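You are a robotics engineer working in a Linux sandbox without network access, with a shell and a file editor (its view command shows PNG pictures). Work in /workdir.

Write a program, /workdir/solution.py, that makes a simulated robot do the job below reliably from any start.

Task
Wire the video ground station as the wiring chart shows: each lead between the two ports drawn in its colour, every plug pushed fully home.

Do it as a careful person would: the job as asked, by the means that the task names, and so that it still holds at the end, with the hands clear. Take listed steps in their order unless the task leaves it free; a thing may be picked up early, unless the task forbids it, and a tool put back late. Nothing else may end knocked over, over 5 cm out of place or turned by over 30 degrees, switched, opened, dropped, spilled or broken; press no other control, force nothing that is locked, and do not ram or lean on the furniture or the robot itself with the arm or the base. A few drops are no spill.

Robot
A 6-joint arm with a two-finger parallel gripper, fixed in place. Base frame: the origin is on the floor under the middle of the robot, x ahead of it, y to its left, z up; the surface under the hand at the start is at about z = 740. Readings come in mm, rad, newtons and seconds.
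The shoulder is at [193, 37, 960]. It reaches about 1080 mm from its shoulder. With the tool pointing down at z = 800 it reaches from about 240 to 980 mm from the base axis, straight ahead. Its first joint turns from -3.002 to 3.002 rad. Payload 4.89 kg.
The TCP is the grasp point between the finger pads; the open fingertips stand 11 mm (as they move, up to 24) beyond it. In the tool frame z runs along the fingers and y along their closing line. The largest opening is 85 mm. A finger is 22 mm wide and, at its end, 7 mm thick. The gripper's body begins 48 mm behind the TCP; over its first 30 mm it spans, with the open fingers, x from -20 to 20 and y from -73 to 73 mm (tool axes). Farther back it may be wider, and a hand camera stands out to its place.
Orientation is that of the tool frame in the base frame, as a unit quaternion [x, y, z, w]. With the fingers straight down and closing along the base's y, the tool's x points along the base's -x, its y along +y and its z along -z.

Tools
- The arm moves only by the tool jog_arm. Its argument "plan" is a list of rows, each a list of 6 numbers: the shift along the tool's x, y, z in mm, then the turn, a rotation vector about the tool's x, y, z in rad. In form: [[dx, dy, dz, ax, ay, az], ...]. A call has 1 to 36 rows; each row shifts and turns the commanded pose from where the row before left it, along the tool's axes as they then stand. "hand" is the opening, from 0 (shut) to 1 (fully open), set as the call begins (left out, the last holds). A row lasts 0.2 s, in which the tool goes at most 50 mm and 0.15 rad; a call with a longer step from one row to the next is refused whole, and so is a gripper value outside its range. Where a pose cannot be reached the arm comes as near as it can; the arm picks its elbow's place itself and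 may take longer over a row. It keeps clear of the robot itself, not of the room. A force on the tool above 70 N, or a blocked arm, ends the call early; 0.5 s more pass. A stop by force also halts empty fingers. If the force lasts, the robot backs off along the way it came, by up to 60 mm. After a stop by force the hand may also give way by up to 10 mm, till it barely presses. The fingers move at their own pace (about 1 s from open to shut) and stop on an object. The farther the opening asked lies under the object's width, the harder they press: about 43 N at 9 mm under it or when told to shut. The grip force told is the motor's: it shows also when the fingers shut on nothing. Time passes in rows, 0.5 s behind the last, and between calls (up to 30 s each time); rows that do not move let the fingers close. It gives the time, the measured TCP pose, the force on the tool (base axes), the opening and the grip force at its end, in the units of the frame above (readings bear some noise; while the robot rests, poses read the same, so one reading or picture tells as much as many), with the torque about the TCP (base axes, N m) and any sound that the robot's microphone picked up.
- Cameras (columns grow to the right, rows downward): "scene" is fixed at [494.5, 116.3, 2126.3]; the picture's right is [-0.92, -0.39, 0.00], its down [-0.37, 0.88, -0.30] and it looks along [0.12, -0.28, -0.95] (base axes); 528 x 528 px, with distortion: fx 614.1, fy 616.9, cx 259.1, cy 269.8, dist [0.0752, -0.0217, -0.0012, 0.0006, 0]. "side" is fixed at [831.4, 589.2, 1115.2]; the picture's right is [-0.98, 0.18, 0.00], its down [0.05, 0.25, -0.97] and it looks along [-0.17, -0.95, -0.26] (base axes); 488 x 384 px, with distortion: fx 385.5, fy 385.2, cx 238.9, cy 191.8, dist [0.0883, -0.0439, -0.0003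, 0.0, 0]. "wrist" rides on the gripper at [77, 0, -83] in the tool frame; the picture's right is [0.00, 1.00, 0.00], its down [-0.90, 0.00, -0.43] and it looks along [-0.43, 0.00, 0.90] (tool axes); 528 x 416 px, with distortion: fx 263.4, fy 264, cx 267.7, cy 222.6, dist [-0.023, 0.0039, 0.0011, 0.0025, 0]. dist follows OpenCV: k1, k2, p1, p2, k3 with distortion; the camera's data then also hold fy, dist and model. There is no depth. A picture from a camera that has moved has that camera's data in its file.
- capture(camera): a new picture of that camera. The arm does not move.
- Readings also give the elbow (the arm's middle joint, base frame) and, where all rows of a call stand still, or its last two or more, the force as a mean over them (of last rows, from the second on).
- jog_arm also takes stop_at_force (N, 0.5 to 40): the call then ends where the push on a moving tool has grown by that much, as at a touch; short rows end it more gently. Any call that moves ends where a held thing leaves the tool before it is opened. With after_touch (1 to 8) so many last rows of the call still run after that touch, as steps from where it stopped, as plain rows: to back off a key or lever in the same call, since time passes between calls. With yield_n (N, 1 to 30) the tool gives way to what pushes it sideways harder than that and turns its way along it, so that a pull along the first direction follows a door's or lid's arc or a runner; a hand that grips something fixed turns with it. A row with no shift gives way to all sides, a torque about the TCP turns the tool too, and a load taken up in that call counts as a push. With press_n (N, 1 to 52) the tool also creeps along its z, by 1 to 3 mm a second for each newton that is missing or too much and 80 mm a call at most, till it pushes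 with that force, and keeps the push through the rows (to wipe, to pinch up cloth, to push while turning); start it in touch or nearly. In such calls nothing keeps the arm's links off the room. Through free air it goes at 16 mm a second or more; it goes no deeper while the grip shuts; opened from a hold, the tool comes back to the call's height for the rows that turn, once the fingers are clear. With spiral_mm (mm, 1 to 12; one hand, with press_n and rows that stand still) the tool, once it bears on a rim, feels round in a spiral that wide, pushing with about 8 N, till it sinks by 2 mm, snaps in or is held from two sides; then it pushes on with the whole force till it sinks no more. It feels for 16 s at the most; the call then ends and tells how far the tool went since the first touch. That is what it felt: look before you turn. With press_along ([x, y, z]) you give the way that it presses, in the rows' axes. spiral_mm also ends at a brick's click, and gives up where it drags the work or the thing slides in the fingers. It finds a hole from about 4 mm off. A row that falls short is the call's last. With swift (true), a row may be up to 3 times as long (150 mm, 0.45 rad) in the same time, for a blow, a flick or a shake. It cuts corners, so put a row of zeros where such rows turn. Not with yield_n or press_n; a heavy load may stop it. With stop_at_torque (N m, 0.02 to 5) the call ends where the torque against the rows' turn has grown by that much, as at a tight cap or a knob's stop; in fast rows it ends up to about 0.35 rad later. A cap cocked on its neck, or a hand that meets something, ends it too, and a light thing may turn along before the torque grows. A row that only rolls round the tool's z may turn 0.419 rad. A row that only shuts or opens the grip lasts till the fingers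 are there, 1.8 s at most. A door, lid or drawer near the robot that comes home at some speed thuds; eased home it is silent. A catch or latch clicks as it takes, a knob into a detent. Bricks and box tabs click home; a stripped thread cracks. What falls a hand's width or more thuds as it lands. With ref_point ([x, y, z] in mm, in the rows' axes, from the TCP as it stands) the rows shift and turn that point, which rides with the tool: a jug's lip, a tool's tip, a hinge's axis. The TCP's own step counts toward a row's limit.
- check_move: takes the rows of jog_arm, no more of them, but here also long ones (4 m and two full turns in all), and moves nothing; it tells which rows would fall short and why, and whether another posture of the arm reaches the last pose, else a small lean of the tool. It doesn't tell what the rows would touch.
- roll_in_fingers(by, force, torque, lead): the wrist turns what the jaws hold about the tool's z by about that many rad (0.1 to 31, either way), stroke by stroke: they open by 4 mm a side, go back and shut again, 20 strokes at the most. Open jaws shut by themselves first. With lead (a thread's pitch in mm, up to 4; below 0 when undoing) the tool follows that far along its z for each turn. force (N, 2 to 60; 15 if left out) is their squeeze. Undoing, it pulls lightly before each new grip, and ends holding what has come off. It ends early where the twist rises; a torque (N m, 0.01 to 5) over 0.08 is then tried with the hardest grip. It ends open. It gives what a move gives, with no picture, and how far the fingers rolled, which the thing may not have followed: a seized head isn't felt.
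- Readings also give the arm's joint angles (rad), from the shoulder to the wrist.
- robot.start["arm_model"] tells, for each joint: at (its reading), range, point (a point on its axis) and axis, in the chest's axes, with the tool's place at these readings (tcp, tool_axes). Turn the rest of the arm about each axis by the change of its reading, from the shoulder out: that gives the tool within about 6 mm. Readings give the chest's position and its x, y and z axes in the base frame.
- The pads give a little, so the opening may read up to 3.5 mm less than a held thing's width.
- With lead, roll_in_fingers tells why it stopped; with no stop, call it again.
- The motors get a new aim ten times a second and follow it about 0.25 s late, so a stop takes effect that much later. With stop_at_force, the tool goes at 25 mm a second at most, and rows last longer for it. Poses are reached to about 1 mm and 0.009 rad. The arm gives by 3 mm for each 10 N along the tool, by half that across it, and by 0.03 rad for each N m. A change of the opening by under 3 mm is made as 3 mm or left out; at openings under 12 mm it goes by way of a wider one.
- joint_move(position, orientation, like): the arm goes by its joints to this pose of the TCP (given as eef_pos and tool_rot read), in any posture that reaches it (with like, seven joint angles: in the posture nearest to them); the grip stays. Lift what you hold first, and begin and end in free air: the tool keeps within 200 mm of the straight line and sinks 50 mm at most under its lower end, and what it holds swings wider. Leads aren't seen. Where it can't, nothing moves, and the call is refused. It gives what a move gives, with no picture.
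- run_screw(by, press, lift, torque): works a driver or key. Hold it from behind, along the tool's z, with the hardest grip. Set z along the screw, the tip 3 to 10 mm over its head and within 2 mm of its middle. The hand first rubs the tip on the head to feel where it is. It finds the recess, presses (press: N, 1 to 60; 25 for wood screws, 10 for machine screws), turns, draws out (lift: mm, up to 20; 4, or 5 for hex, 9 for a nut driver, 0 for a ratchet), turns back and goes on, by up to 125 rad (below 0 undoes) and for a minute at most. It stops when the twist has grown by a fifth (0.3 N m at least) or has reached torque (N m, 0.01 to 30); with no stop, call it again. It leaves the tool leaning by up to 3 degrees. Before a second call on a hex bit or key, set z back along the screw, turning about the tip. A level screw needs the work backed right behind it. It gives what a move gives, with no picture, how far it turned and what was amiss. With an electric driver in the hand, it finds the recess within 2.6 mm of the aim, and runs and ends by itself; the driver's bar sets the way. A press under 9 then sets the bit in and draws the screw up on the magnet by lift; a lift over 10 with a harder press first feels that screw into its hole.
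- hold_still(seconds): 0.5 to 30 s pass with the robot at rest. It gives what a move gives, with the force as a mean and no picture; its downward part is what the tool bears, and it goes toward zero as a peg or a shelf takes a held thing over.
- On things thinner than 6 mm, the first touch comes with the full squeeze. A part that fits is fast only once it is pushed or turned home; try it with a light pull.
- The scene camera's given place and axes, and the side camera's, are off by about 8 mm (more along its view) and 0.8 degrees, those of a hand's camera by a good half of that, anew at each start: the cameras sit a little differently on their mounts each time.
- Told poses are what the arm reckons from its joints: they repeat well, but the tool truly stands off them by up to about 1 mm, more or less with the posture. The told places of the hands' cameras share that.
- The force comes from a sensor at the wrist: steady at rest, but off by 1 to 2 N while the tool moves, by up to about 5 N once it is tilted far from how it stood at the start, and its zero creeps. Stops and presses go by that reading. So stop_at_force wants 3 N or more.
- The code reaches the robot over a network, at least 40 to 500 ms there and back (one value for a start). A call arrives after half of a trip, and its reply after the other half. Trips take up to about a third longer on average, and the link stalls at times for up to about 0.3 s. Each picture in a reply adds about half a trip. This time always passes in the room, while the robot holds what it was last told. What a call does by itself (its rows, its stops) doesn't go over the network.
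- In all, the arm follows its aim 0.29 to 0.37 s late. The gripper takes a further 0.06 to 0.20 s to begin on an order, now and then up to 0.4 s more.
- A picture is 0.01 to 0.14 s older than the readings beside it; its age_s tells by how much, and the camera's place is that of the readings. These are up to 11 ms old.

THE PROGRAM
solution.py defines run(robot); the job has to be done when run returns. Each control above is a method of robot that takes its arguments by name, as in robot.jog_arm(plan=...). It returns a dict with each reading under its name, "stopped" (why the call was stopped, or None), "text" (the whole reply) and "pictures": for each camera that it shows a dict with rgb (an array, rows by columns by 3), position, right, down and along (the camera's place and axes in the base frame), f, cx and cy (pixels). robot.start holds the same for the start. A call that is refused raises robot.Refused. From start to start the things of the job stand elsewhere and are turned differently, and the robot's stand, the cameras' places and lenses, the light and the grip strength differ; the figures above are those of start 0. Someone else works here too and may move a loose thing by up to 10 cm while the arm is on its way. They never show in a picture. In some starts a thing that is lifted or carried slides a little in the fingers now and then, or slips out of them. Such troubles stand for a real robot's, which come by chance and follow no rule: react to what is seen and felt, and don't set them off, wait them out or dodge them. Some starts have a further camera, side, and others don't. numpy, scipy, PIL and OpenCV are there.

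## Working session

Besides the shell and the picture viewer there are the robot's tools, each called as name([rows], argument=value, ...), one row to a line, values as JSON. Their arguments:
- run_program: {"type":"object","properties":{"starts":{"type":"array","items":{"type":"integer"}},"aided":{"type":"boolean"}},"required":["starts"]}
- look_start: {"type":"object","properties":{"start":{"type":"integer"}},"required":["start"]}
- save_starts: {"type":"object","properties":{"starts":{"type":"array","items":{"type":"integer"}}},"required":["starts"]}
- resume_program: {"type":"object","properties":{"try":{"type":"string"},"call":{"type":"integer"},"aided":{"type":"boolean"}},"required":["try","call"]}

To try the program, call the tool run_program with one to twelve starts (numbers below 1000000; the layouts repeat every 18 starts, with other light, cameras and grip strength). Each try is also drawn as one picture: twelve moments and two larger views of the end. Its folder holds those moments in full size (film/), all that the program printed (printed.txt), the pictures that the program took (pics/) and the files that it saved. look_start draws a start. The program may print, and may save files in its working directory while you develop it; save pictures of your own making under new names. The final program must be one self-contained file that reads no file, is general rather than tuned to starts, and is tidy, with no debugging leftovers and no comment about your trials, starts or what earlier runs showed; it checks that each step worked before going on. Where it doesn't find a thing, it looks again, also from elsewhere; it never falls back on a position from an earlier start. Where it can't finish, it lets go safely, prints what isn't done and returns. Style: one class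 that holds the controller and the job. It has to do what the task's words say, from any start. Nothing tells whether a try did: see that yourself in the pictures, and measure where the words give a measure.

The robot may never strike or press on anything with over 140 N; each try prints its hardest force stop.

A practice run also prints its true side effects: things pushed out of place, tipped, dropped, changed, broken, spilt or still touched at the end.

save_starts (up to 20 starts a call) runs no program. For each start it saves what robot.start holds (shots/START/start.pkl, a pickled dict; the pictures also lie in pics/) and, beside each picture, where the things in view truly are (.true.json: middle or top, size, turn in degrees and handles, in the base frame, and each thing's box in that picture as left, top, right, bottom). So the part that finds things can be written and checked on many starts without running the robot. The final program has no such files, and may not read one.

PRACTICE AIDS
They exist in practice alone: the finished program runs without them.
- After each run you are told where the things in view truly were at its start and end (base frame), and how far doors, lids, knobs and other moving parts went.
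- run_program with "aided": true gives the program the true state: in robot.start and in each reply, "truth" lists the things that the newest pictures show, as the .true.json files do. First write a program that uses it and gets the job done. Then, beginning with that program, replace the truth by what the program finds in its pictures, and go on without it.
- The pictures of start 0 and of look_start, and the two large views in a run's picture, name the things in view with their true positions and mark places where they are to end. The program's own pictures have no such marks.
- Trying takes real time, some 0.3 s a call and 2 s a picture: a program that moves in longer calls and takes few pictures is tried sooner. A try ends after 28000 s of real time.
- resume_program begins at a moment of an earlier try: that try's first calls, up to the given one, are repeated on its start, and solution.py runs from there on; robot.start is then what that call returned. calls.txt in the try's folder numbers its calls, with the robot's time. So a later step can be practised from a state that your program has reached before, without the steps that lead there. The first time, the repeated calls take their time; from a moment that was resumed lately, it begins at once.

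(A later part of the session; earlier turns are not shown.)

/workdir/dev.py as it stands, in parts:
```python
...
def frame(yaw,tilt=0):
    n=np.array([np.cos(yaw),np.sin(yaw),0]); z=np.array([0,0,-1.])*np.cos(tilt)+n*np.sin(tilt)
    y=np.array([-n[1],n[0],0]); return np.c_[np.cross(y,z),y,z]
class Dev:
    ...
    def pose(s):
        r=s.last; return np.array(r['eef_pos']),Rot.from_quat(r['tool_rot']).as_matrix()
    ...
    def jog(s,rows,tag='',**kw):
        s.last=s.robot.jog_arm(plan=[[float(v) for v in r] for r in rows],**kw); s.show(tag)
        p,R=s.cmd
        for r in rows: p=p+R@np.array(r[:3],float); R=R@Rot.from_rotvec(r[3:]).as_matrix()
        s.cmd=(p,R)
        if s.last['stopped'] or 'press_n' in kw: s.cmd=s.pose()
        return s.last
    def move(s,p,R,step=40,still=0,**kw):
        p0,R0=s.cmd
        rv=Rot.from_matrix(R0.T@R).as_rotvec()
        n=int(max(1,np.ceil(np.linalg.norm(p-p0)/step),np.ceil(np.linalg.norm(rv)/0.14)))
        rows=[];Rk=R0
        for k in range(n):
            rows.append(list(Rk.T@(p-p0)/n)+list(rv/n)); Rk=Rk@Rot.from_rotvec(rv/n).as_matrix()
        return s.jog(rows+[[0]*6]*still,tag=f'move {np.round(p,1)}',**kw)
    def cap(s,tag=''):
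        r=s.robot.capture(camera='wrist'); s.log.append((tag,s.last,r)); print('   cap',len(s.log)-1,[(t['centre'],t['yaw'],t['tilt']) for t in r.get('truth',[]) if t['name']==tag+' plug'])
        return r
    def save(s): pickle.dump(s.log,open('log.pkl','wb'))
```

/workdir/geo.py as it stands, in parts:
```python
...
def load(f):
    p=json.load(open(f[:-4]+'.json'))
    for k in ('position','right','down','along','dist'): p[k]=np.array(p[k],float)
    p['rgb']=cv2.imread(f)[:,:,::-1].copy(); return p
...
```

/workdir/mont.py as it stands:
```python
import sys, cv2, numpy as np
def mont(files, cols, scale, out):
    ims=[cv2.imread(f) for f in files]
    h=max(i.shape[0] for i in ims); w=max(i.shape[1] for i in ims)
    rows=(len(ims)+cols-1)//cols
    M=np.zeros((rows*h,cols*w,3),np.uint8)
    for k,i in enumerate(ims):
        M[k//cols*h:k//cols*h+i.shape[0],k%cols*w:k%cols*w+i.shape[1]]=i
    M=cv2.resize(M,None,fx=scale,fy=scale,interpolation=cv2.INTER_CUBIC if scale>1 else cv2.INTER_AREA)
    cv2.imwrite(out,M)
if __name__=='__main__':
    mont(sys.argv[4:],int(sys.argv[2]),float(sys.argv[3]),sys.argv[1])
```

```bash
cd /workdir; cat runs/004_start0/printed.txt | sed -e "s/{'mean force'.*\]}//" | cut -c1-230; python3 mont.py v/a.png 5 0.72 $(ls runs/004_start0/pics/*wrist.png | tail -n +2)
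```

```text
move [ 533.7 -324.8  854.3] 2.4 [533.5, -324.5, 854.6] [0.374, 0.928, -0.001, 0.0] F [0.2, 0.4, 0.0] T [-0.06, 0.0, 0.01] w 29.2 0.1  {}
   cap 0 [([538.0, -329.0, 746.0], -134.0, 90), ([483.0, -387.0, 746.0], -134.0, 90)]
move [ 533.7 -324.8  774.3] 4.0 [533.8, -324.7, 774.7] [0.374, 0.928, 0.0, 0.001] F [-0.2, -0.4, 0.2] T [0.03, -0.04, 0.02] w 29.2 0.2  {}
move [ 533.7 -324.8  764.3] 5.7 [533.9, -324.8, 764.8] [0.374, 0.928, -0.001, 0.002] F [-0.4, -0.1, 0.2] T [0.01, -0.06, 0.01] w 29.2 0.1  {}
   cap 1 [([538.0, -329.0, 746.0], -134.0, 90), ([483.0, -387.0, 746.0], -134.0, 90)]
shut 8.0 [533.9, -324.8, 764.8] [0.374, 0.928, -0.001, 0.002] F [0.1, -0.1, 0.5] T [-0.02, 0.01, 0.0] w 13.0 42.7  
   cap 2 [([538.0, -330.0, 746.0], -134.0, 90), ([483.0, -387.0, 746.0], -134.0, 90)]
move [ 533.7 -324.8  804.3] 9.8 [534.0, -324.8, 804.4] [0.374, 0.928, -0.001, 0.002] F [0.1, -0.3, -0.2] T [0.04, 0.01, -0.01] w 13.0 42.8  {}
   cap 3 [([538.0, -330.0, 785.0], -134.0, 90), ([483.0, -387.0, 746.0], -134.0, 90)]
move [ 669.5 -276.6  794.3] 12.2 [669.5, -275.7, 794.5] [0.382, 0.924, 0.001, 0.001] F [0.3, -0.2, 0.2] T [0.01, 0.03, 0.01] w 13.0 42.6  {}
   cap 4 [([674.0, -281.0, 776.0], -135.0, 90), ([488.0, -385.0, 746.0], 175.0, 90)]
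move [ 685.1 -292.1  794.3] 13.9 [684.5, -292.2, 794.5] [0.382, 0.924, 0.002, 0.002] F [0.1, 0.3, 0.1] T [-0.05, 0.01, 0.0] w 13.0 43.1  {}
   cap 5 [([689.0, -297.0, 775.0], -135.0, 90), ([489.0, -385.0, 746.0], 170.0, 90)]
in -3.4 15.7 [686.2, -292.7, 794.5] [0.382, 0.924, 0.002, 0.002] F [-0.2, 0.4, -0.1] T [-0.07, -0.03, 0.01] w 13.0 43.2  
      depth -1.8 push 0.5
in -1.8 17.1 [687.0, -294.4, 794.6] [0.382, 0.924, 0.002, 0.002] F [-0.8, -0.2, -0.2] T [0.01, -0.11, 0.0] w 13.0 42.9  
      depth -0.0 push 0.5
in -0.0 18.6 [688.1, -294.6, 794.5] [0.382, 0.924, 0.002, 0.002] F [-0.6, 0.3, 0.1] T [-0.07, -0.08, 0.0] w 13.0 43.0  
      depth 0.9 push 0.6
   cap 6 [([692.0, -299.0, 775.0], -135.0, 90), ([489.0, -385.0, 746.0], 169.0, 90)]
in 0.9 20.3 [688.8, -296.4, 794.7] [0.382, 0.924, 0.001, 0.001] F [-0.8, 0.7, 0.3] T [-0.07, 0.03, -0.02] w 13.0 43.1  
      depth 2.7 push 1.2
in 2.7 21.8 [689.2, -296.8, 795.0] [0.383, 0.924, 0.001, 0.001] F [-3.6, 1.1, 1.3] T [-0.07, 0.01, -0.05] w 13.0 43.2  
      depth 3.2 push 3.1
in 3.2 23.2 [690.1, -297.7, 795.2] [0.383, 0.924, 0.002, 0.001] F [-3.6, 2.1, 0.9] T [-0.06, -0.01, -0.03] w 13.0 42.9  
      depth 4.5 push 3.8
   cap 7 [([694.0, -302.0, 776.0], -135.0, 90), ([489.0, -385.0, 746.0], 168.0, 90)]
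in 4.5 25.0 [690.8, -298.3, 795.0] [0.384, 0.923, 0.001, 0.0] F [-6.1, 1.9, 1.8] T [-0.05, 0.06, -0.09] w 13.0 42.8  
      depth 5.4 push 5.8
in 5.4 26.5 [692.5, -300.2, 795.1] [0.384, 0.924, 0.0, 0.001] F [-5.5, 1.6, 3.2] T [-0.14, -0.11, -0.08] w 13.0 42.7  
      depth 8.0 push 4.7
in 8.0 28.0 [692.8, -300.7, 795.2] [0.383, 0.924, 0.002, 0.0] F [-5.1, 3.3, 2.0] T [-0.06, -0.01, -0.05] w 13.0 43.0  
      depth 8.5 push 6.0
   cap 8 [([697.0, -305.0, 776.0], -135.0, 90), ([490.0, -385.0, 746.0], 166.0, 90)]
in 8.5 29.8 [693.6, -301.1, 795.3] [0.383, 0.924, 0.001, 0.0] F [-8.7, 4.8, 4.2] T [-0.05, 0.0, -0.07] w 13.0 42.4  
      depth 9.4 push 9.4
in 9.4 31.2 [693.9, -301.4, 795.3] [0.383, 0.924, 0.001, -0.001] F [-9.9, 5.9, 4.6] T [-0.06, 0.03, -0.08] w 13.0 42.4  
      depth 9.8 push 11.0
in 9.8 32.7 [694.4, -301.8, 795.3] [0.383, 0.924, 0.002, -0.002] F [-11.2, 7.9, 5.5] T [-0.01, 0.0, -0.06] w 13.0 42.7  
      depth 10.4 push 13.3
   cap 9 [([698.0, -307.0, 776.0], -135.0, 90), ([490.0, -385.0, 746.0], 166.0, 90)]
in 10.4 34.4 [696.6, -304.4, 795.3] [0.383, 0.924, 0.001, 0.0] F [-8.2, 3.6, 4.0] T [-0.02, -0.02, -0.08] w 13.0 42.6  {'mean force': [-8.27, 4.25, 4.12], 'heard': 'snap'}
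      depth 13.8 push 8.9
in 13.8 35.9 [697.6, -305.1, 795.1] [0.383, 0.924, 0.001, -0.001] F [-9.2, 5.1, 4.6] T [-0.03, 0.04, -0.07] w 13.0 42.9  
      depth 15.0 push 9.6
in 15.0 37.3 [697.6, -305.2, 795.2] [0.383, 0.924, 0.002, -0.003] F [-12.2, 8.7, 3.6] T [0.02, 0.06, -0.06] w 13.0 42.9  
      depth 15.1 push 14.4
   cap 10 [([701.0, -310.0, 776.0], -135.0, 89), ([490.0, -385.0, 746.0], 165.0, 90)]
in 15.1 39.1 [697.7, -305.2, 795.2] [0.383, 0.924, 0.002, -0.004] F [-16.7, 11.0, 6.3] T [0.03, 0.12, -0.1] w 13.0 42.7  
      depth 15.2 push 19.4
   cap 11 [([701.0, -310.0, 776.0], -135.0, 89), ([490.0, -385.0, 746.0], 165.0, 90)]
back 40.9 [697.6, -305.2, 795.1] [0.383, 0.924, 0.002, -0.002] F [-11.1, 6.6, 5.1] T [-0.03, 0.02, -0.07] w 13.0 43.1  
open 43.2 [697.6, -305.1, 795.1] [0.383, 0.924, 0.001, -0.001] F [-0.6, 0.5, 0.2] T [-0.07, -0.08, -0.01] w 30.2 0.0  
   cap 12 [([701.0, -310.0, 776.0], -135.0, 90), ([490.0, -385.0, 746.0], 165.0, 90)]
move [ 700.7 -307.6  854.3] 44.7 [700.6, -307.3, 854.9] [0.383, 0.924, 0.002, 0.001] F [-0.4, 0.1, 0.4] T [-0.03, -0.07, -0.01] w 30.2 0.0  {}
   cap 13 [([701.0, -310.0, 776.0], -135.0, 90), ([490.0, -385.0, 746.0], 165.0, 90)]
move [ 719.1 -326.   844.3] 46.4 [718.9, -325.9, 844.2] [0.383, 0.924, 0.001, 0.002] F [-0.2, 0.1, 0.3] T [-0.03, -0.01, 0.01] w 85.3 0.0  {}
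   cap 14 [([701.0, -310.0, 776.0], -135.0, 90), ([490.0, -385.0, 746.0], 165.0, 90)]
move [ 643.1 -188.   854.3] 48.3 [642.6, -187.8, 854.9] [0.123, 0.992, 0.001, 0.002] F [0.2, 0.2, 0.3] T [-0.03, 0.04, 0.0] w 29.5 0.1  {}
   cap 15 [([647.0, -189.0, 746.0], -104.0, 90), ([628.0, -267.0, 746.0], -104.0, 90)]
move [ 643.1 -188.   774.3] 50.1 [643.0, -187.8, 774.5] [0.123, 0.992, 0.001, 0.001] F [-0.1, 0.4, 0.5] T [-0.07, -0.03, 0.02] w 29.5 0.1  {}
move [ 643.1 -188.   764.3] 51.8 [643.1, -187.9, 764.4] [0.123, 0.992, 0.001, 0.002] F [-0.3, 0.3, 0.5] T [-0.04, -0.05, 0.0] w 29.5 0.0  {}
   cap 16 [([647.0, -189.0, 746.0], -104.0, 90), ([628.0, -267.0, 746.0], -104.0, 90)]
shut 54.5 [643.1, -187.9, 764.4] [0.123, 0.992, 0.001, 0.002] F [-0.1, 0.1, 0.2] T [-0.02, -0.01, 0.0] w 13.0 43.0  
   cap 17 [([647.0, -189.0, 746.0], -104.0, 90), ([628.0, -267.0, 746.0], -104.0, 90)]
move [ 643.1 -188.   804.3] 56.0 [642.9, -187.4, 804.3] [0.123, 0.992, 0.001, 0.001] F [-0.4, 0.4, -0.3] T [-0.06, -0.06, -0.02] w 13.0 43.2  {}
   cap 18 [([647.0, -189.0, 786.0], -104.0, 90), ([628.0, -267.0, 746.0], -104.0, 90)]
move [ 760.3 -191.2  794.5] 58.3 [760.3, -190.7, 794.7] [0.38, 0.925, 0.0, 0.0] F [-0.4, -0.4, -0.2] T [0.05, -0.06, 0.01] w 13.0 42.9  {}
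   cap 19 [([764.0, -194.0, 776.0], -134.0, 90), ([633.0, -266.0, 746.0], -156.0, 90)]
move [ 775.9 -206.7  794.5] 60.0 [775.9, -206.2, 794.4] [0.379, 0.925, 0.0, 0.0] F [-0.4, 0.5, -0.2] T [-0.08, -0.06, -0.01] w 13.0 42.7  {}
   cap 20 [([779.0, -210.0, 776.0], -134.0, 90), ([634.0, -266.0, 746.0], -161.0, 90)]
in -3.4 61.8 [776.4, -207.7, 794.2] [0.379, 0.925, 0.0, 0.0] F [-0.2, 0.6, -0.1] T [-0.11, -0.03, -0.01] w 13.0 42.7  
      depth -2.0 push 0.6
in -2.0 63.3 [778.0, -208.3, 794.4] [0.379, 0.925, 0.0, 0.0] F [-0.1, 0.3, -0.1] T [-0.04, -0.01, -0.01] w 13.0 42.8  
      depth -0.4 push 0.5
in -0.4 64.7 [778.4, -209.7, 794.8] [0.379, 0.925, 0.0, 0.0] F [-1.1, 0.9, 1.1] T [-0.08, -0.03, 0.0] w 13.0 42.9  
      depth 0.8 push 1.5
   cap 21 [([782.0, -213.0, 776.0], -135.0, 90), ([635.0, -266.0, 746.0], -165.0, 90)]
in 0.8 66.5 [779.1, -210.1, 794.8] [0.38, 0.925, 0.0, -0.002] F [-3.9, 1.9, 1.0] T [-0.14, 0.01, -0.05] w 13.0 42.8  
      depth 1.6 push 3.4
in 1.6 68.0 [779.7, -210.8, 794.9] [0.38, 0.925, 0.0, -0.003] F [-4.4, 2.8, 0.9] T [-0.04, 0.03, -0.03] w 13.0 42.8  
      depth 2.5 push 5.1
in 2.5 69.4 [780.2, -211.2, 794.9] [0.38, 0.925, 0.0, -0.004] F [-5.4, 3.8, 1.5] T [-0.01, 0.1, -0.04] w 13.0 43.2  
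      depth 3.2 push 6.6
   cap 22 [([783.0, -215.0, 776.0], -135.0, 90), ([635.0, -267.0, 746.0], -166.0, 90)]
in 3.2 71.2 [781.2, -211.9, 795.0] [0.38, 0.925, 0.0, -0.004] F [-7.6, 4.0, 1.4] T [-0.07, 0.06, -0.06] w 13.0 42.6  
      depth 4.4 push 8.0
in 4.4 72.6 [781.6, -212.9, 794.9] [0.38, 0.925, 0.001, -0.005] F [-9.4, 6.4, 2.2] T [0.03, 0.18, -0.07] w 13.0 42.8  
      depth 5.4 push 11.1
in 5.4 74.1 [781.8, -213.1, 795.0] [0.38, 0.925, 0.001, -0.005] F [-10.7, 7.6, 2.4] T [0.02, 0.19, -0.06] w 13.0 42.6  
      depth 5.7 push 12.9
   cap 23 [([785.0, -217.0, 776.0], -135.0, 89), ([635.0, -267.0, 746.0], -167.0, 90)]
in 5.7 75.8 [784.5, -215.4, 795.1] [0.379, 0.925, 0.0, -0.004] F [-6.7, 5.3, 0.6] T [0.01, 0.08, -0.03] w 13.0 42.7  {'mean force': [-9.52, 6.95, 1.58], 'heard': 'snap'}
      depth 9.2 push 11.6
in 9.2 77.2 [785.3, -216.3, 794.7] [0.38, 0.925, 0.001, -0.004] F [-9.7, 6.4, 1.4] T [0.01, 0.12, -0.06] w 13.0 43.0  
      depth 10.4 push 11.0
in 10.4 78.7 [785.4, -216.3, 794.8] [0.38, 0.925, 0.001, -0.006] F [-12.7, 8.4, 2.1] T [0.02, 0.09, -0.07] w 13.0 42.6  
      depth 10.5 push 14.4
   cap 24 [([788.0, -220.0, 776.0], -135.0, 89), ([635.0, -267.0, 746.0], -168.0, 90)]
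in 10.5 80.4 [785.4, -216.4, 794.8] [0.38, 0.925, 0.002, -0.007] F [-13.6, 10.6, 2.8] T [0.03, 0.18, -0.08] w 13.0 43.0  
      depth 10.5 push 17.2
in 10.5 81.9 [785.5, -216.4, 794.9] [0.38, 0.925, 0.002, -0.009] F [-18.8, 14.4, 4.5] T [0.04, 0.2, -0.1] w 13.0 42.5  
      depth 10.6 push 22.9
in 10.6 83.4 [785.6, -216.4, 794.9] [0.38, 0.925, 0.002, -0.011] F [-22.7, 16.1, 5.6] T [0.04, 0.27, -0.12] w 13.0 42.8  
      depth 10.7 push 27.4
   cap 25 [([788.0, -220.0, 776.0], -135.0, 89), ([635.0, -267.0, 746.0], -169.0, 90)]
in 10.7 85.1 [785.8, -216.5, 794.7] [0.38, 0.925, 0.002, -0.012] F [-24.4, 18.0, 6.2] T [0.11, 0.3, -0.12] w 13.0 43.1  
      depth 10.9 push 29.9
   cap 26 [([788.0, -220.0, 776.0], -135.0, 89), ([635.0, -267.0, 746.0], -169.0, 90)]
back 86.9 [785.7, -216.6, 794.5] [0.38, 0.925, 0.002, -0.01] F [-18.6, 14.2, 4.8] T [0.08, 0.25, -0.11] w 13.0 42.6  
open 89.6 [785.7, -216.5, 794.5] [0.381, 0.924, 0.002, -0.01] F [-0.1, 0.7, 0.2] T [-0.1, -0.03, 0.0] w 30.2 0.0  
   cap 27 [([788.0, -220.0, 776.0], -135.0, 90), ([635.0, -267.0, 746.0], -169.0, 90)]
move [ 791.5 -222.2  854.5] 91.1 [790.9, -222.1, 854.7] [0.38, 0.925, -0.001, 0.0] F [-0.1, 0.1, 0.1] T [-0.01, 0.0, -0.01] w 30.2 0.1  {}
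   cap 28 [([788.0, -220.0, 776.0], -135.0, 90), ([635.0, -267.0, 746.0], -169.0, 90)]
move [ 809.9 -240.6  844.5] 93.2 [809.9, -240.3, 844.8] [0.381, 0.925, 0.002, 0.001] F [-0.5, 0.6, 0.4] T [-0.1, -0.07, 0.0] w 85.3 0.0  {}
   cap 29 [([788.0, -220.0, 776.0], -135.0, 90), ([635.0, -267.0, 746.0], -169.0, 90)]
```

View /workdir/v/a.png

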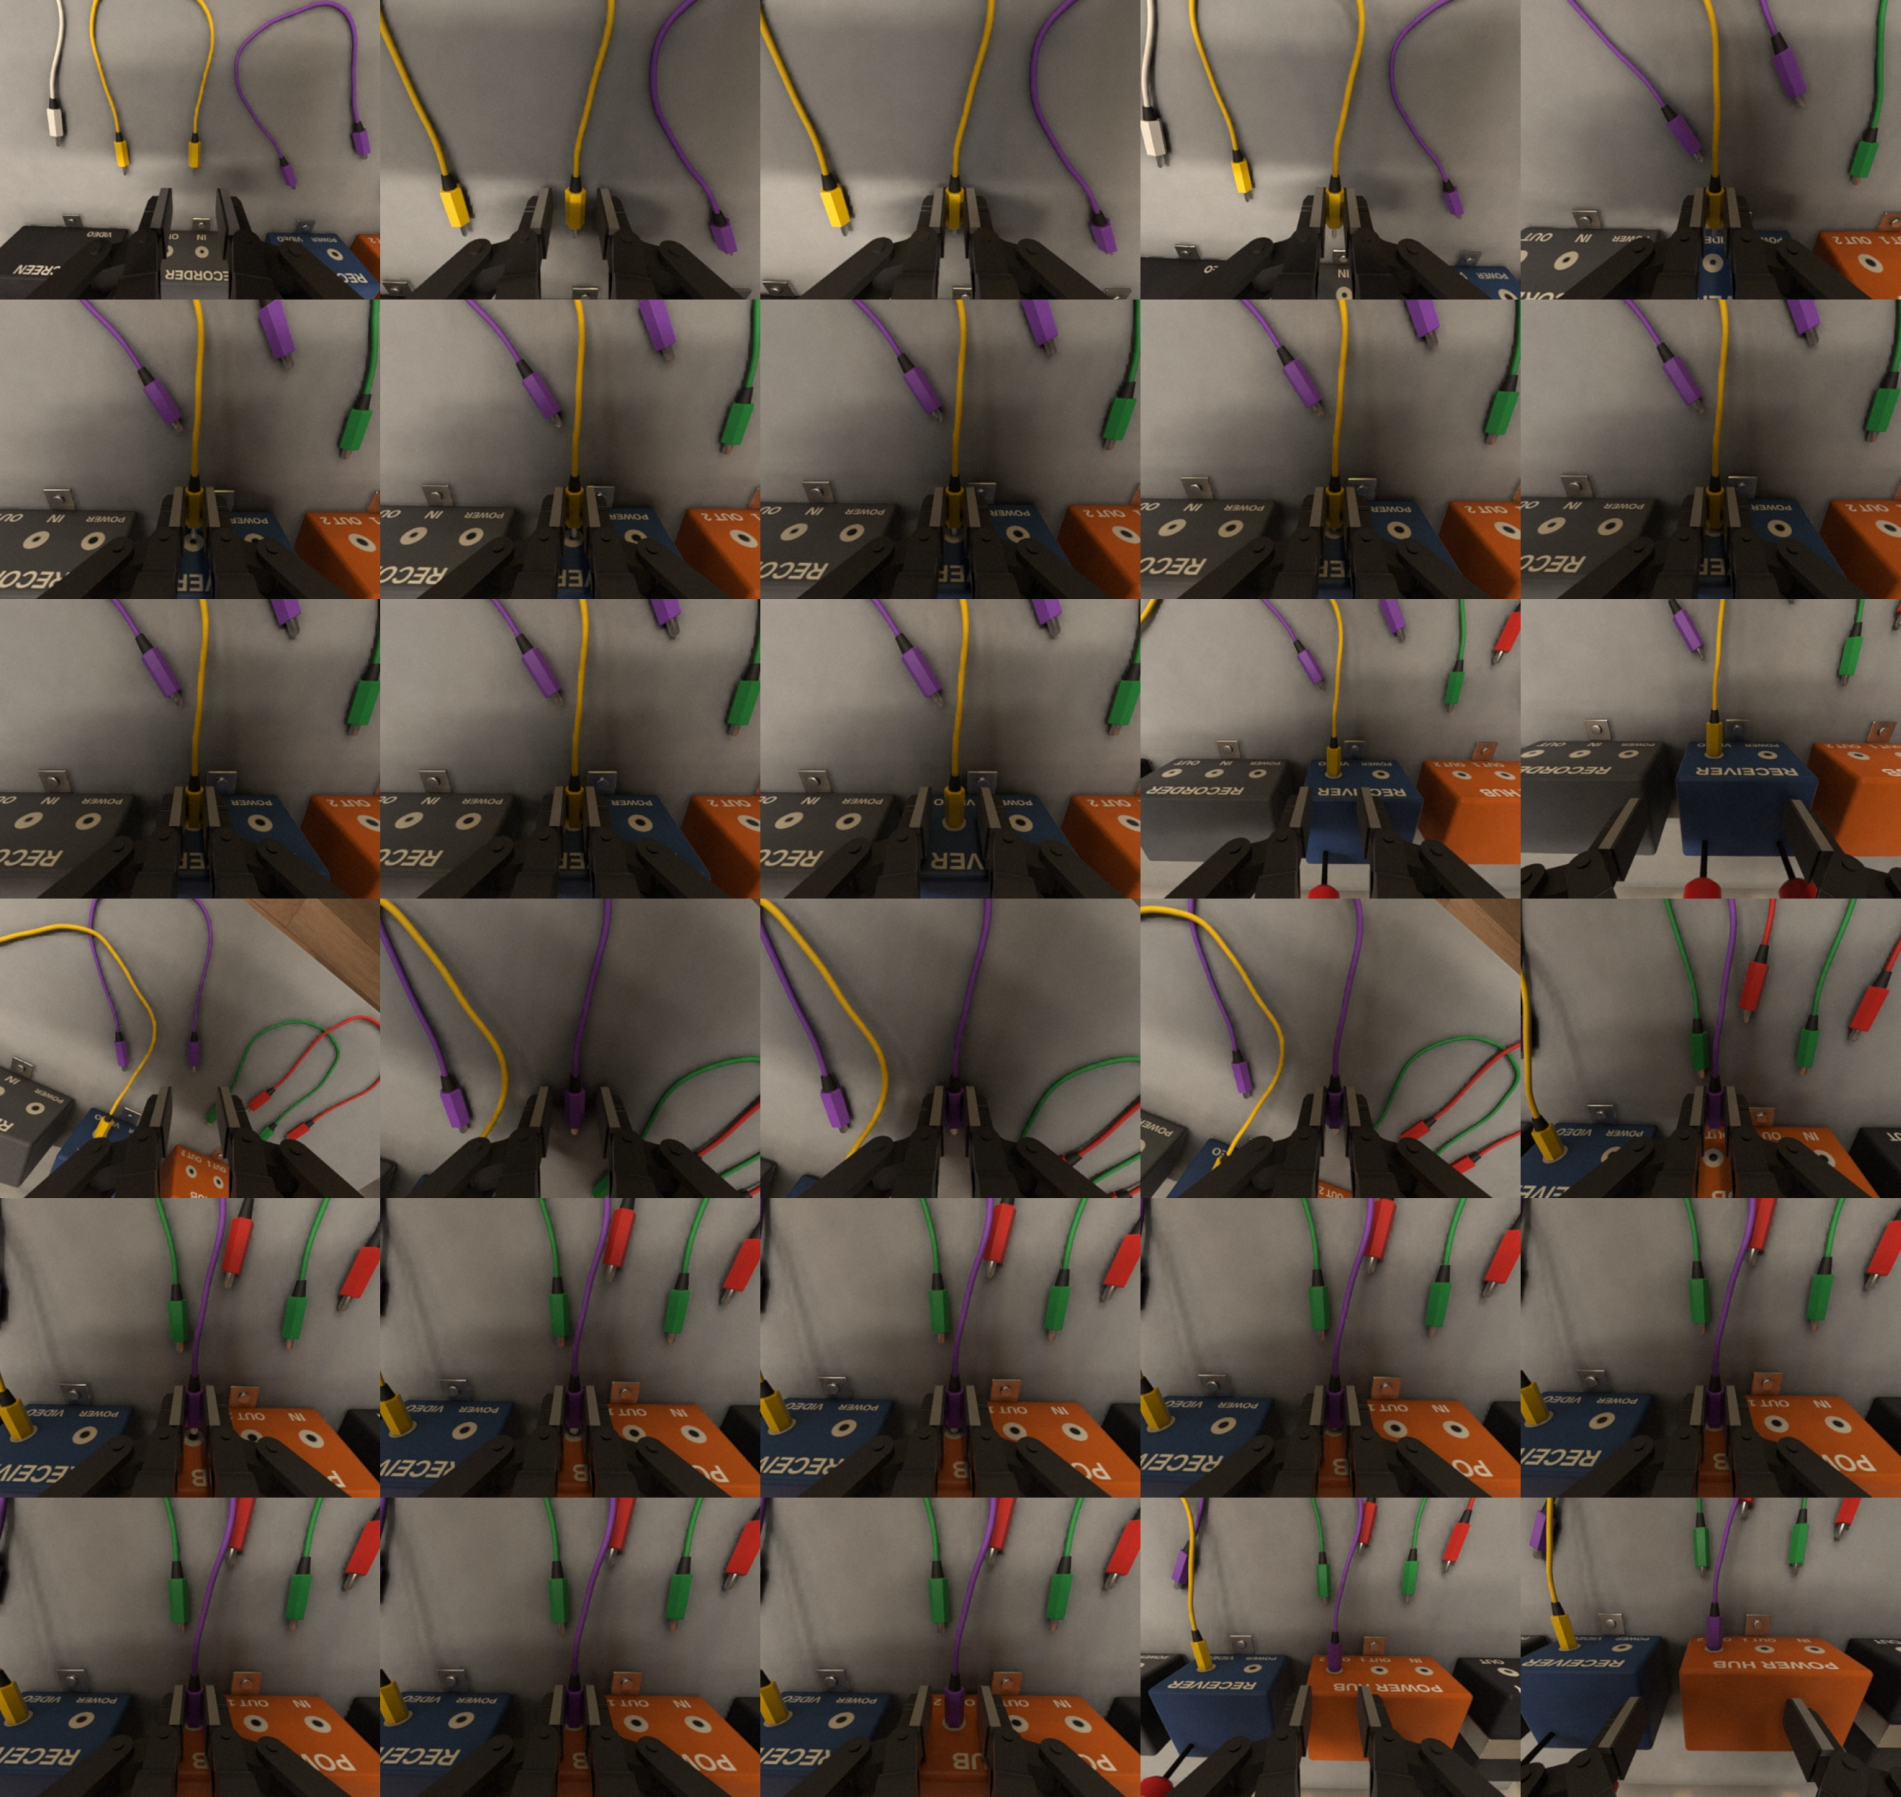

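```bash
cd /workdir; cat >> geo.py <<'E'
def project(p,P):
    q=(P-p['position'])@np.c_[p['right'],p['down'],p['along']]
    z=np.maximum(q[...,2],1.); x=q[...,0]/z; y=q[...,1]/z
    k1,k2,p1,p2,k3=p['dist']; r2=np.minimum(x*x+y*y,4); g=1+r2*(k1+r2*(k2+r2*k3))
    return np.stack([p['f']*(x*g+2*p1*x*y+p2*(r2+2*x*x))+p['cx'],p['fy']*(y*g+p1*(r2+2*y*y)+2*p2*x*y)+p['cy']],-1)
E
cat > t4.py <<'E'
from geo import *
import sys
ims=[]
for s in range(18):
    st=pickle.load(open(f'shots/{s}/start.pkl','rb'))
    p=st['pictures']['scene']
    X,Y=np.meshgrid(np.arange(0,1300,4.),np.arange(300,-900,-4.))
    uv=project(p,np.dstack([X,Y,X*0+812])).astype(np.float32)
    im=cv2.remap(p['rgb'],uv,None,cv2.INTER_LINEAR); ims.append(im[:,:,::-1])
    T=json.load(open(f'shots/{s}/pics/000_scene.true.json'))['things']
    print(s,[(t['name'][0],round(np.hypot(*t['centre'][:2])),round(t['yaw']+135),round(t['centre'][2])) for t in T if 'plug' in t['name']],[(t['centre'],t.get('top_z')) for t in T if 'pad' in t['name']])
cv2.imwrite('v/a.png',np.vstack([np.hstack(ims[k:k+6]) for k in (0,6,12)]))
E
python3 t4.py
```

```text
0 [('r', 798, -9, 746), ('r', 740, -10, 746), ('g', 799, 3, 746), ('g', 757, 3, 746), ('p', 674, 31, 746), ('p', 682, 31, 746), ('y', 631, 1, 746), ('y', 619, 1, 746), ('w', 581, -10, 746), ('w', 573, -10, 746)] []
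1 [('r', 886, -4, 746), ('r', 835, -8, 746), ('g', 818, -22, 746), ('g', 757, -22, 746), ('p', 865, -31, 746), ('p', 802, -31, 746), ('y', 735, -16, 746), ('y', 703, -16, 746), ('w', 788, 8, 746), ('w', 798, 8, 746)] []
2 [('r', 1025, -29, 746), ('r', 952, -29, 746), ('g', 865, 11, 746), ('g', 843, 11, 746), ('p', 809, 9, 746), ('p', 796, 9, 746), ('y', 720, 11, 746), ('y', 718, 11, 746), ('w', 748, -37, 746), ('w', 704, -37, 746)] []
3 [('r', 955, 3, 746), ('r', 909, 3, 746), ('g', 790, -4, 746), ('g', 746, -4, 746), ('p', 677, 13, 746), ('p', 668, 13, 746), ('y', 709, 3, 746), ('y', 703, 2, 746), ('w', 672, -16, 746), ('w', 657, -15, 746)] []
4 [('r', 815, 1, 746), ('r', 768, 1, 746), ('g', 759, 9, 746), ('g', 734, 9, 746), ('p', 629, -12, 746), ('p', 590, -12, 746), ('y', 697, -8, 746), ('y', 672, -8, 746), ('w', 581, -22, 746), ('w', 552, -22, 746)] []
5 [('r', 819, -4, 746), ('r', 769, -4, 746), ('g', 655, 7, 746), ('g', 627, 7, 746), ('p', 609, 28, 746), ('p', 628, 28, 746), ('y', 498, -3, 746), ('y', 498, -3, 746), ('w', 468, 2, 746), ('w', 496, 2, 746)] []
6 [('r', 756, -4, 746), ('r', 705, -4, 746), ('g', 663, 26, 746), ('g', 666, 26, 746), ('p', 561, -22, 746), ('p', 502, -22, 746), ('y', 551, 20, 746), ('y', 582, 20, 746), ('w', 499, 6, 746), ('w', 534, 6, 746)] []
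7 [('r', 928, -13, 746), ('r', 866, -13, 746), ('g', 809, -1, 746), ('g', 774, -1, 746), ('p', 746, -21, 746), ('p', 698, -21, 746), ('y', 593, 12, 746), ('y', 595, 12, 746), ('w', 681, -31, 746), ('w', 651, -31, 746)] []
8 [('r', 978, -27, 746), ('r', 907, -27, 746), ('g', 851, 14, 746), ('g', 828, 14, 746), ('p', 740, 14, 746), ('p', 729, 14, 746), ('y', 751, 11, 746), ('y', 755, 11, 746), ('w', 659, 29, 746), ('w', 700, 29, 746)] []
9 [('r', 743, -1, 746), ('r', 693, -2, 746), ('g', 812, -19, 746), ('g', 749, -19, 746), ('p', 754, -17, 746), ('p', 705, -17, 746), ('y', 639, 10, 746), ('y', 643, 10, 746), ('w', 615, 27, 746), ('w', 662, 27, 746)] [([132.0, -740.0, 741.0], 752.0)]
10 [('r', 786, 26, 746), ('r', 779, 26, 746), ('g', 947, 2, 746), ('g', 907, 2, 746), ('p', 784, 25, 746), ('p', 797, 25, 746), ('y', 666, 5, 746), ('y', 661, 5, 746), ('w', 730, -18, 746), ('w', 713, -18, 746)] [([203.0, -811.0, 741.0], 752.0)]
11 [('r', 761, -8, 746), ('r', 710, -8, 746), ('g', 676, -2, 746), ('g', 643, -2, 746), ('p', 550, 24, 746), ('p', 561, 24, 746), ('y', 589, 17, 746), ('y', 611, 17, 746), ('w', 538, -29, 746), ('w', 525, -29, 746)] []
12 [('r', 950, -2, 746), ('r', 899, -2, 746), ('g', 857, -1, 746), ('g', 813, -1, 746), ('p', 748, 15, 746), ('p', 746, 15, 746), ('y', 627, 18, 746), ('y', 624, 19, 746), ('w', 655, -2, 746), ('w', 672, -1, 746)] []
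13 [('r', 884, 8, 746), ('r', 818, 8, 746), ('g', 789, -31, 746), ('g', 719, -31, 746), ('p', 727, 2, 746), ('p', 699, 2, 746), ('y', 621, -36, 746), ('y', 562, -36, 746), ('w', 655, 5, 746), ('w', 668, 5, 746)] []
14 [('r', 898, -37, 746), ('r', 823, -37, 746), ('g', 826, 26, 746), ('g', 827, 26, 746), ('p', 724, -15, 746), ('p', 687, -15, 746), ('y', 758, -8, 746), ('y', 739, -8, 746), ('w', 633, 13, 746), ('w', 663, 13, 746)] []
15 [('r', 894, -34, 746), ('r', 819, -34, 746), ('g', 796, 19, 746), ('g', 788, 19, 746), ('p', 739, -33, 746), ('p', 679, -34, 746), ('y', 672, -24, 746), ('y', 637, -24, 746), ('w', 683, -33, 746), ('w', 654, -33, 746)] []
16 [('r', 882, 3, 746), ('r', 830, 3, 746), ('g', 770, -3, 746), ('g', 719, -3, 746), ('p', 700, 18, 746), ('p', 695, 18, 746), ('y', 639, 34, 746), ('y', 671, 34, 746), ('w', 650, 31, 746), ('w', 697, 31, 746)] []
17 [('r', 890, -25, 746), ('r', 823, -25, 746), ('g', 784, -25, 746), ('g', 723, -25, 746), ('p', 669, 14, 746), ('p', 674, 14, 746), ('y', 621, 35, 746), ('y', 667, 35, 746), ('w', 709, -8, 746), ('w', 720, -8, 746)] []
```

View /workdir/v/a.png

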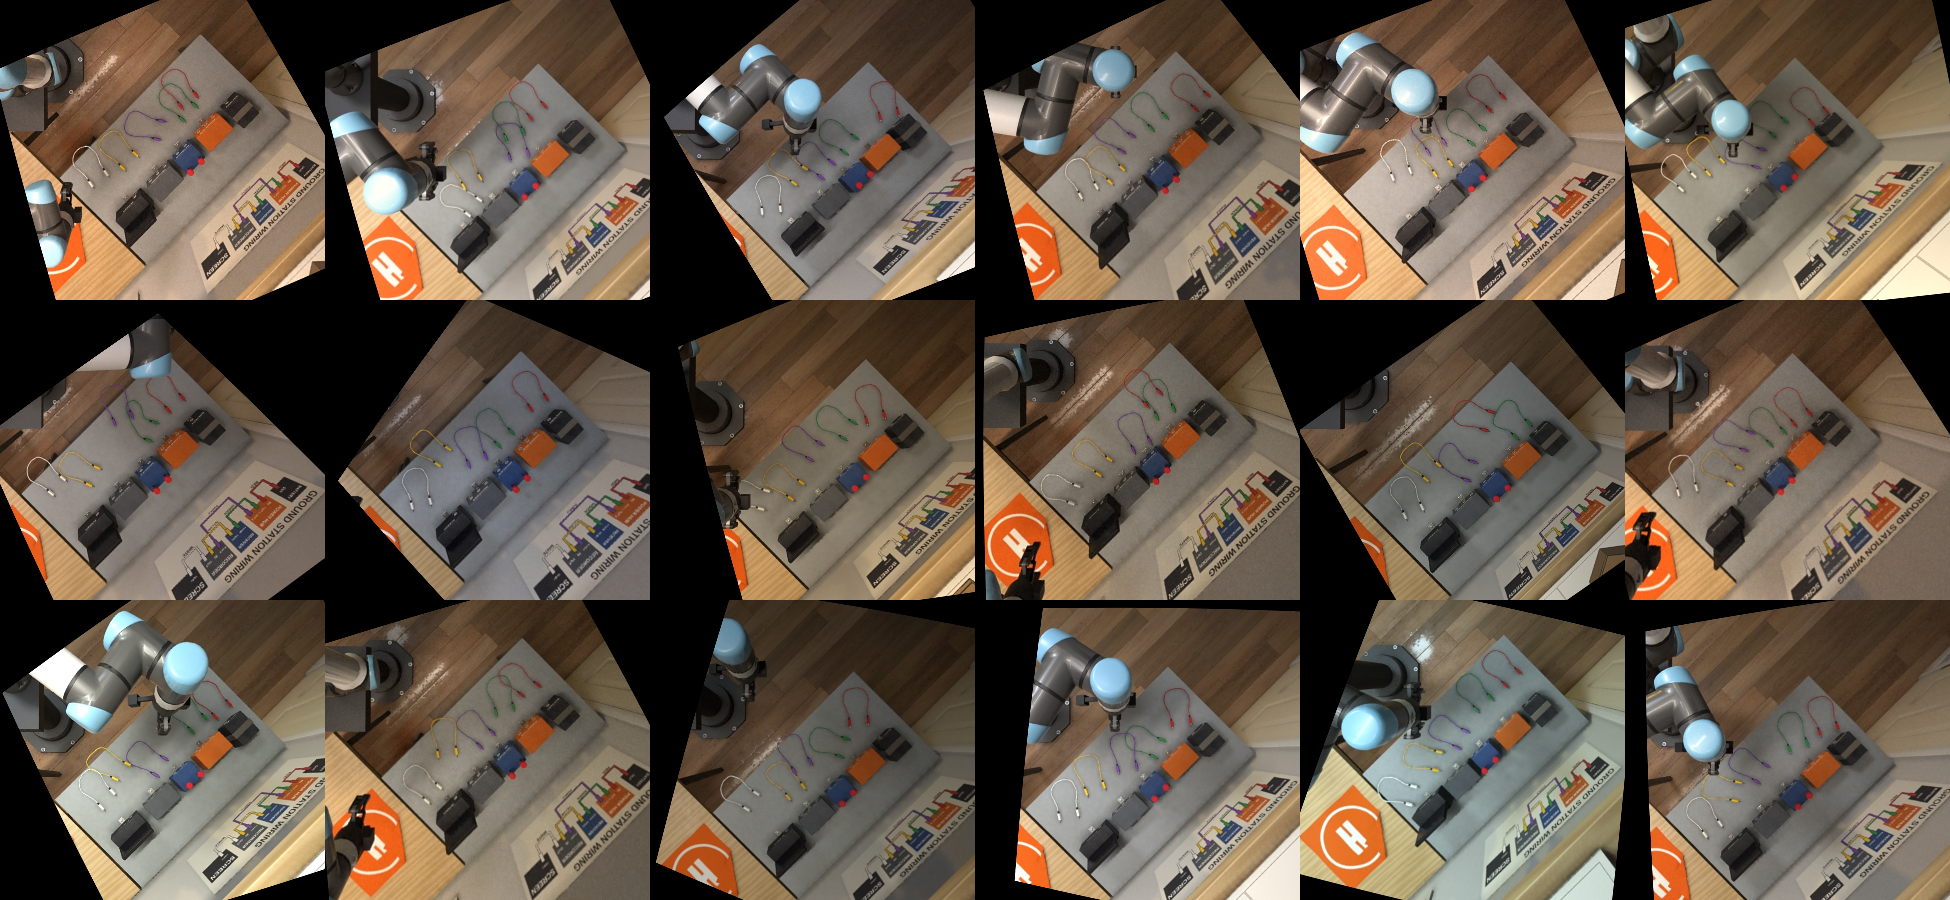

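```bash
cd /workdir; head -14 runs/004_start0/calls.txt; cat > exp.py <<'E'
def run(robot):
    d=Dev(robot); d.show=lambda tag='':None
    yaw=np.arctan2(-1,1)+0.002; n=np.array([np.cos(yaw),np.sin(yaw),0]); Z=np.array([0,0,1.]); R=frame(yaw); Y=R[:,1]
    for col,c,py,P,pin in [('yellow',(538,-329),-44,(710.1,-317.9,776.2),14),('purple',(647,-189),-14,(798.1,-229.1,776.1),10)]:
        py=np.radians(py); a=np.array([np.cos(py),np.sin(py),0]); P=np.array(P)
        g=np.array([*c,764.3])+a*((38+pin)/2-pin-18)
        d.move(g+Z*90,frame(py),hand=0.35)
        d.move(g+Z*10,frame(py)); d.move(g,frame(py),step=3)
        d.jog([[0]*6]*3,'shut',hand=0)
        d.move(g+Z*40,frame(py),step=20)
        q=P-n*(18+pin)+Z*18.7
        d.move(q-n*25,R,step=25)
        def rep(tag):
            r=d.last; e=d.pose()[0]-q; F=np.array(r['force'])
            print(tag,'depth %.1f y %.1f z %.1f  F %.1f %.1f %.1f'%(e@n,e@Y,e[2],-F@n,F@Y,F[2]),r.get('heard'),(r['stopped'] or '')[:130],r['clock'])
        for dy,dz in [(0,0),(1,0),(2,0),(3,0),(-1,0),(-2,0),(-3,0),(0,1),(0,2),(0,3),(0,-1),(0,-2),(0,-3)]:
            d.move(q-n*6+Y*dy+Z*dz,R,step=10); rep('  pre')
            d.move(q+n*5+Y*dy+Z*dz,R,step=1,stop_at_force=9); rep(f'{col} {dy} {dz}')
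            d.move(d.cmd[0]-n*10,R,step=5)
        d.cap(col)
        d.move(q-n*1+Y*2.5+Z*2.5*(1 if pin==14 else -1),R,step=10)
        r=d.jog([[0]*6]*10,press_n=22,spiral_mm=6,press_along=[-1,0,0]); rep('spiral'); print(r['text'])
        d.cap(col)
        d.move(d.cmd[0]+n*8,R,step=1,stop_at_force=20); rep('push')
        for k in range(5):
            d.move(d.cmd[0]-n*0.7,R,still=2); rep('pull')
        d.cap(col)
        d.move(d.cmd[0]+n*12,R,step=1,stop_at_force=30); rep('push')
        d.jog([[0]*6]*3,'open',hand=0.35); d.cap(col)
        d.move(d.cmd[0]+Z*60,frame(yaw))
    d.save()
E
cat dev.py exp.py > solution.py
```

```text
1 2.4 s jog_arm
2 2.6 s capture
3 4.0 s jog_arm
4 5.7 s jog_arm
5 5.8 s capture
6 8.0 s jog_arm
7 8.1 s capture
8 9.8 s jog_arm
9 10.0 s capture
10 12.2 s jog_arm
11 12.4 s capture
12 13.9 s jog_arm
13 14.1 s capture
14 15.7 s jog_arm
```

run_program(starts=[0], aided=true)

```text
start 0: the program ran to its end; ended at 217 s after 120 calls; force stops 0; side effects: none; picture: runs/005_start0/film.png
truly, at the start (base frame, mm): red lead middle [706.0, -25.0, 743.0]; red plug middle [794.0, -79.0, 746.0], turned -144.0 degrees; red plug middle [729.0, -126.0, 746.0], turned -145.0 degrees; green lead middle [692.0, -89.0, 742.0]; green plug middle [789.0, -124.0, 746.0], turned -132.0 degrees; green plug middle [735.0, -183.0, 746.0], turned -132.0 degrees; purple lead middle [545.0, -205.0, 742.0]; purple plug middle [647.0, -189.0, 746.0], turned -104.0 degrees; purple plug middle [628.0, -267.0, 746.0], turned -104.0 degrees; yellow lead middle [440.0, -290.0, 742.0]; yellow plug middle [538.0, -329.0, 746.0], turned -134.0 degrees; yellow plug middle [483.0, -387.0, 746.0], turned -134.0 degrees; white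 lead middle [324.0, -353.0, 742.0]; white plug middle [413.0, -409.0, 746.0], turned -145.0 degrees; white plug middle [348.0, -455.0, 746.0], turned -145.0 degrees
truly, at the end (base frame, mm): red lead middle [706.0, -25.0, 743.0]; red plug middle [794.0, -79.0, 746.0], turned -144.0 degrees; red plug middle [729.0, -126.0, 746.0], turned -145.0 degrees; green lead middle [692.0, -89.0, 742.0]; green plug middle [789.0, -124.0, 746.0], turned -132.0 degrees; green plug middle [735.0, -183.0, 746.0], turned -132.0 degrees; purple lead middle [674.0, -160.0, 751.0]; purple plug middle [788.0, -220.0, 776.0], turned -135.0 degrees; purple plug middle [635.0, -266.0, 746.0], turned -170.0 degrees; yellow lead middle [573.0, -265.0, 751.0]; yellow plug middle [701.0, -310.0, 776.0], turned -135.0 degrees; yellow plug middle [491.0, -384.0, 746.0], turned 162.0 degrees; white lead middle [324.0, -353.0, 742.0]; white plug middle [413.0, -409.0, 746.0], turned -145.0 degrees; white plug middle [348.0, -455.0, 746.0], turned -145.0 degrees; orange filament spool middle [933.0, -233.0, 453.0], turned 45.0 degrees
sked; the commanded pose now lies on the row's line, as far al 168.4
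  pre depth -5.3 y -0.0 z 3.7  F 0.9 0.4 0.1 None  170.7
purple 0 3 depth 0.8 y 0.3 z 3.1  F 1.1 0.4 0.2 None stopped in row 11: the force on the tool changed by as much as was asked; the commanded pose now lies on the row's line, as far al 173.7
  pre depth -5.3 y -0.4 z -0.7  F 0.6 0.0 0.4 None  175.9
purple 0 -1 depth 3.3 y 0.1 z -1.1  F 6.9 0.7 -0.7 None  179.0
  pre depth -5.7 y -0.6 z -1.4  F 0.4 -0.1 -0.5 None  181.3
purple 0 -2 depth 3.4 y 0.2 z -1.6  F 7.1 0.3 1.6 None  184.3
  pre depth -5.5 y -0.1 z -2.4  F 0.6 0.3 0.0 None  186.6
purple 0 -3 depth 3.2 y 0.1 z -1.5  F 2.5 0.1 2.5 None stopped in row 11: the force on the tool changed by as much as was asked; the commanded pose now lies on the row's line, as far al 189.9
   cap 4 [([776.0, -208.0, 775.0], -134.0, 89), ([635.0, -266.0, 746.0], -170.0, 90)]
spiral depth 11.1 y 0.4 z -0.6  F 3.3 0.7 2.0 snap stopped in row 10: it sank and bears again, or is held from two sides; the commanded pose is now the measured one 198.6
clock: 198.6
eef_pos: [786.4, -216.9, 794.2]
tool_rot: [0.382, 0.924, 0.004, -0.028]
force: [-1.8, 2.8, 2.0]
mean force: [-7.15, 6.58, 2.16]
torque: [-0.17, -0.1, 0.0]
width: 11.2
grip_force: 42.5
joint angles: [-0.469, 0.857, 0.0, 1.241, 2.039, 1.567, 0.316]
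elbow: [349.9, -138.9, 1238.9]
joints allow a turn about the tool's z of: [2.618, -3.316]
the tool went since the first touch: [5.8, -8.4, 3.2]
chest position: [-0.1, 0.1, 959.9]
chest axes: [[1.0, -0.0002, 0.0001], [0.0002, 1.0, 0.0], [-0.0001, 0.0, 1.0]]
heard: snap
stopped in row 10: it sank and bears again, or is held from two sides; the commanded pose is now the measured one
   cap 5 [([788.0, -220.0, 777.0], -133.0, 87), ([635.0, -266.0, 746.0], -170.0, 90)]
push depth 10.6 y 0.0 z -1.1  F 4.1 1.1 0.4 None stopped in row 8: the force on the tool changed by as much as was asked; the commanded pose now lies on the row's line, as far alo 201.3
pull depth 10.0 y 0.0 z -1.7  F 1.9 0.1 -1.4 None  202.8
pull depth 10.0 y 0.0 z -1.7  F 2.1 0.0 -1.6 None  204.2
pull depth 10.0 y 0.1 z -1.7  F -1.8 -0.3 -3.0 None  205.7
pull depth 10.0 y 0.1 z -1.7  F -1.9 -0.4 -3.0 None  207.1
pull depth 9.9 y 0.0 z -1.8  F -6.2 1.3 -3.8 None  208.6
   cap 6 [([788.0, -220.0, 776.0], -135.0, 91), ([635.0, -266.0, 746.0], -170.0, 90)]
push depth 10.5 y 0.3 z -1.3  F 28.2 -5.4 3.5 None  212.5
   cap 7 [([788.0, -220.0, 776.0], -135.0, 89), ([635.0, -266.0, 746.0], -170.0, 90)]
```

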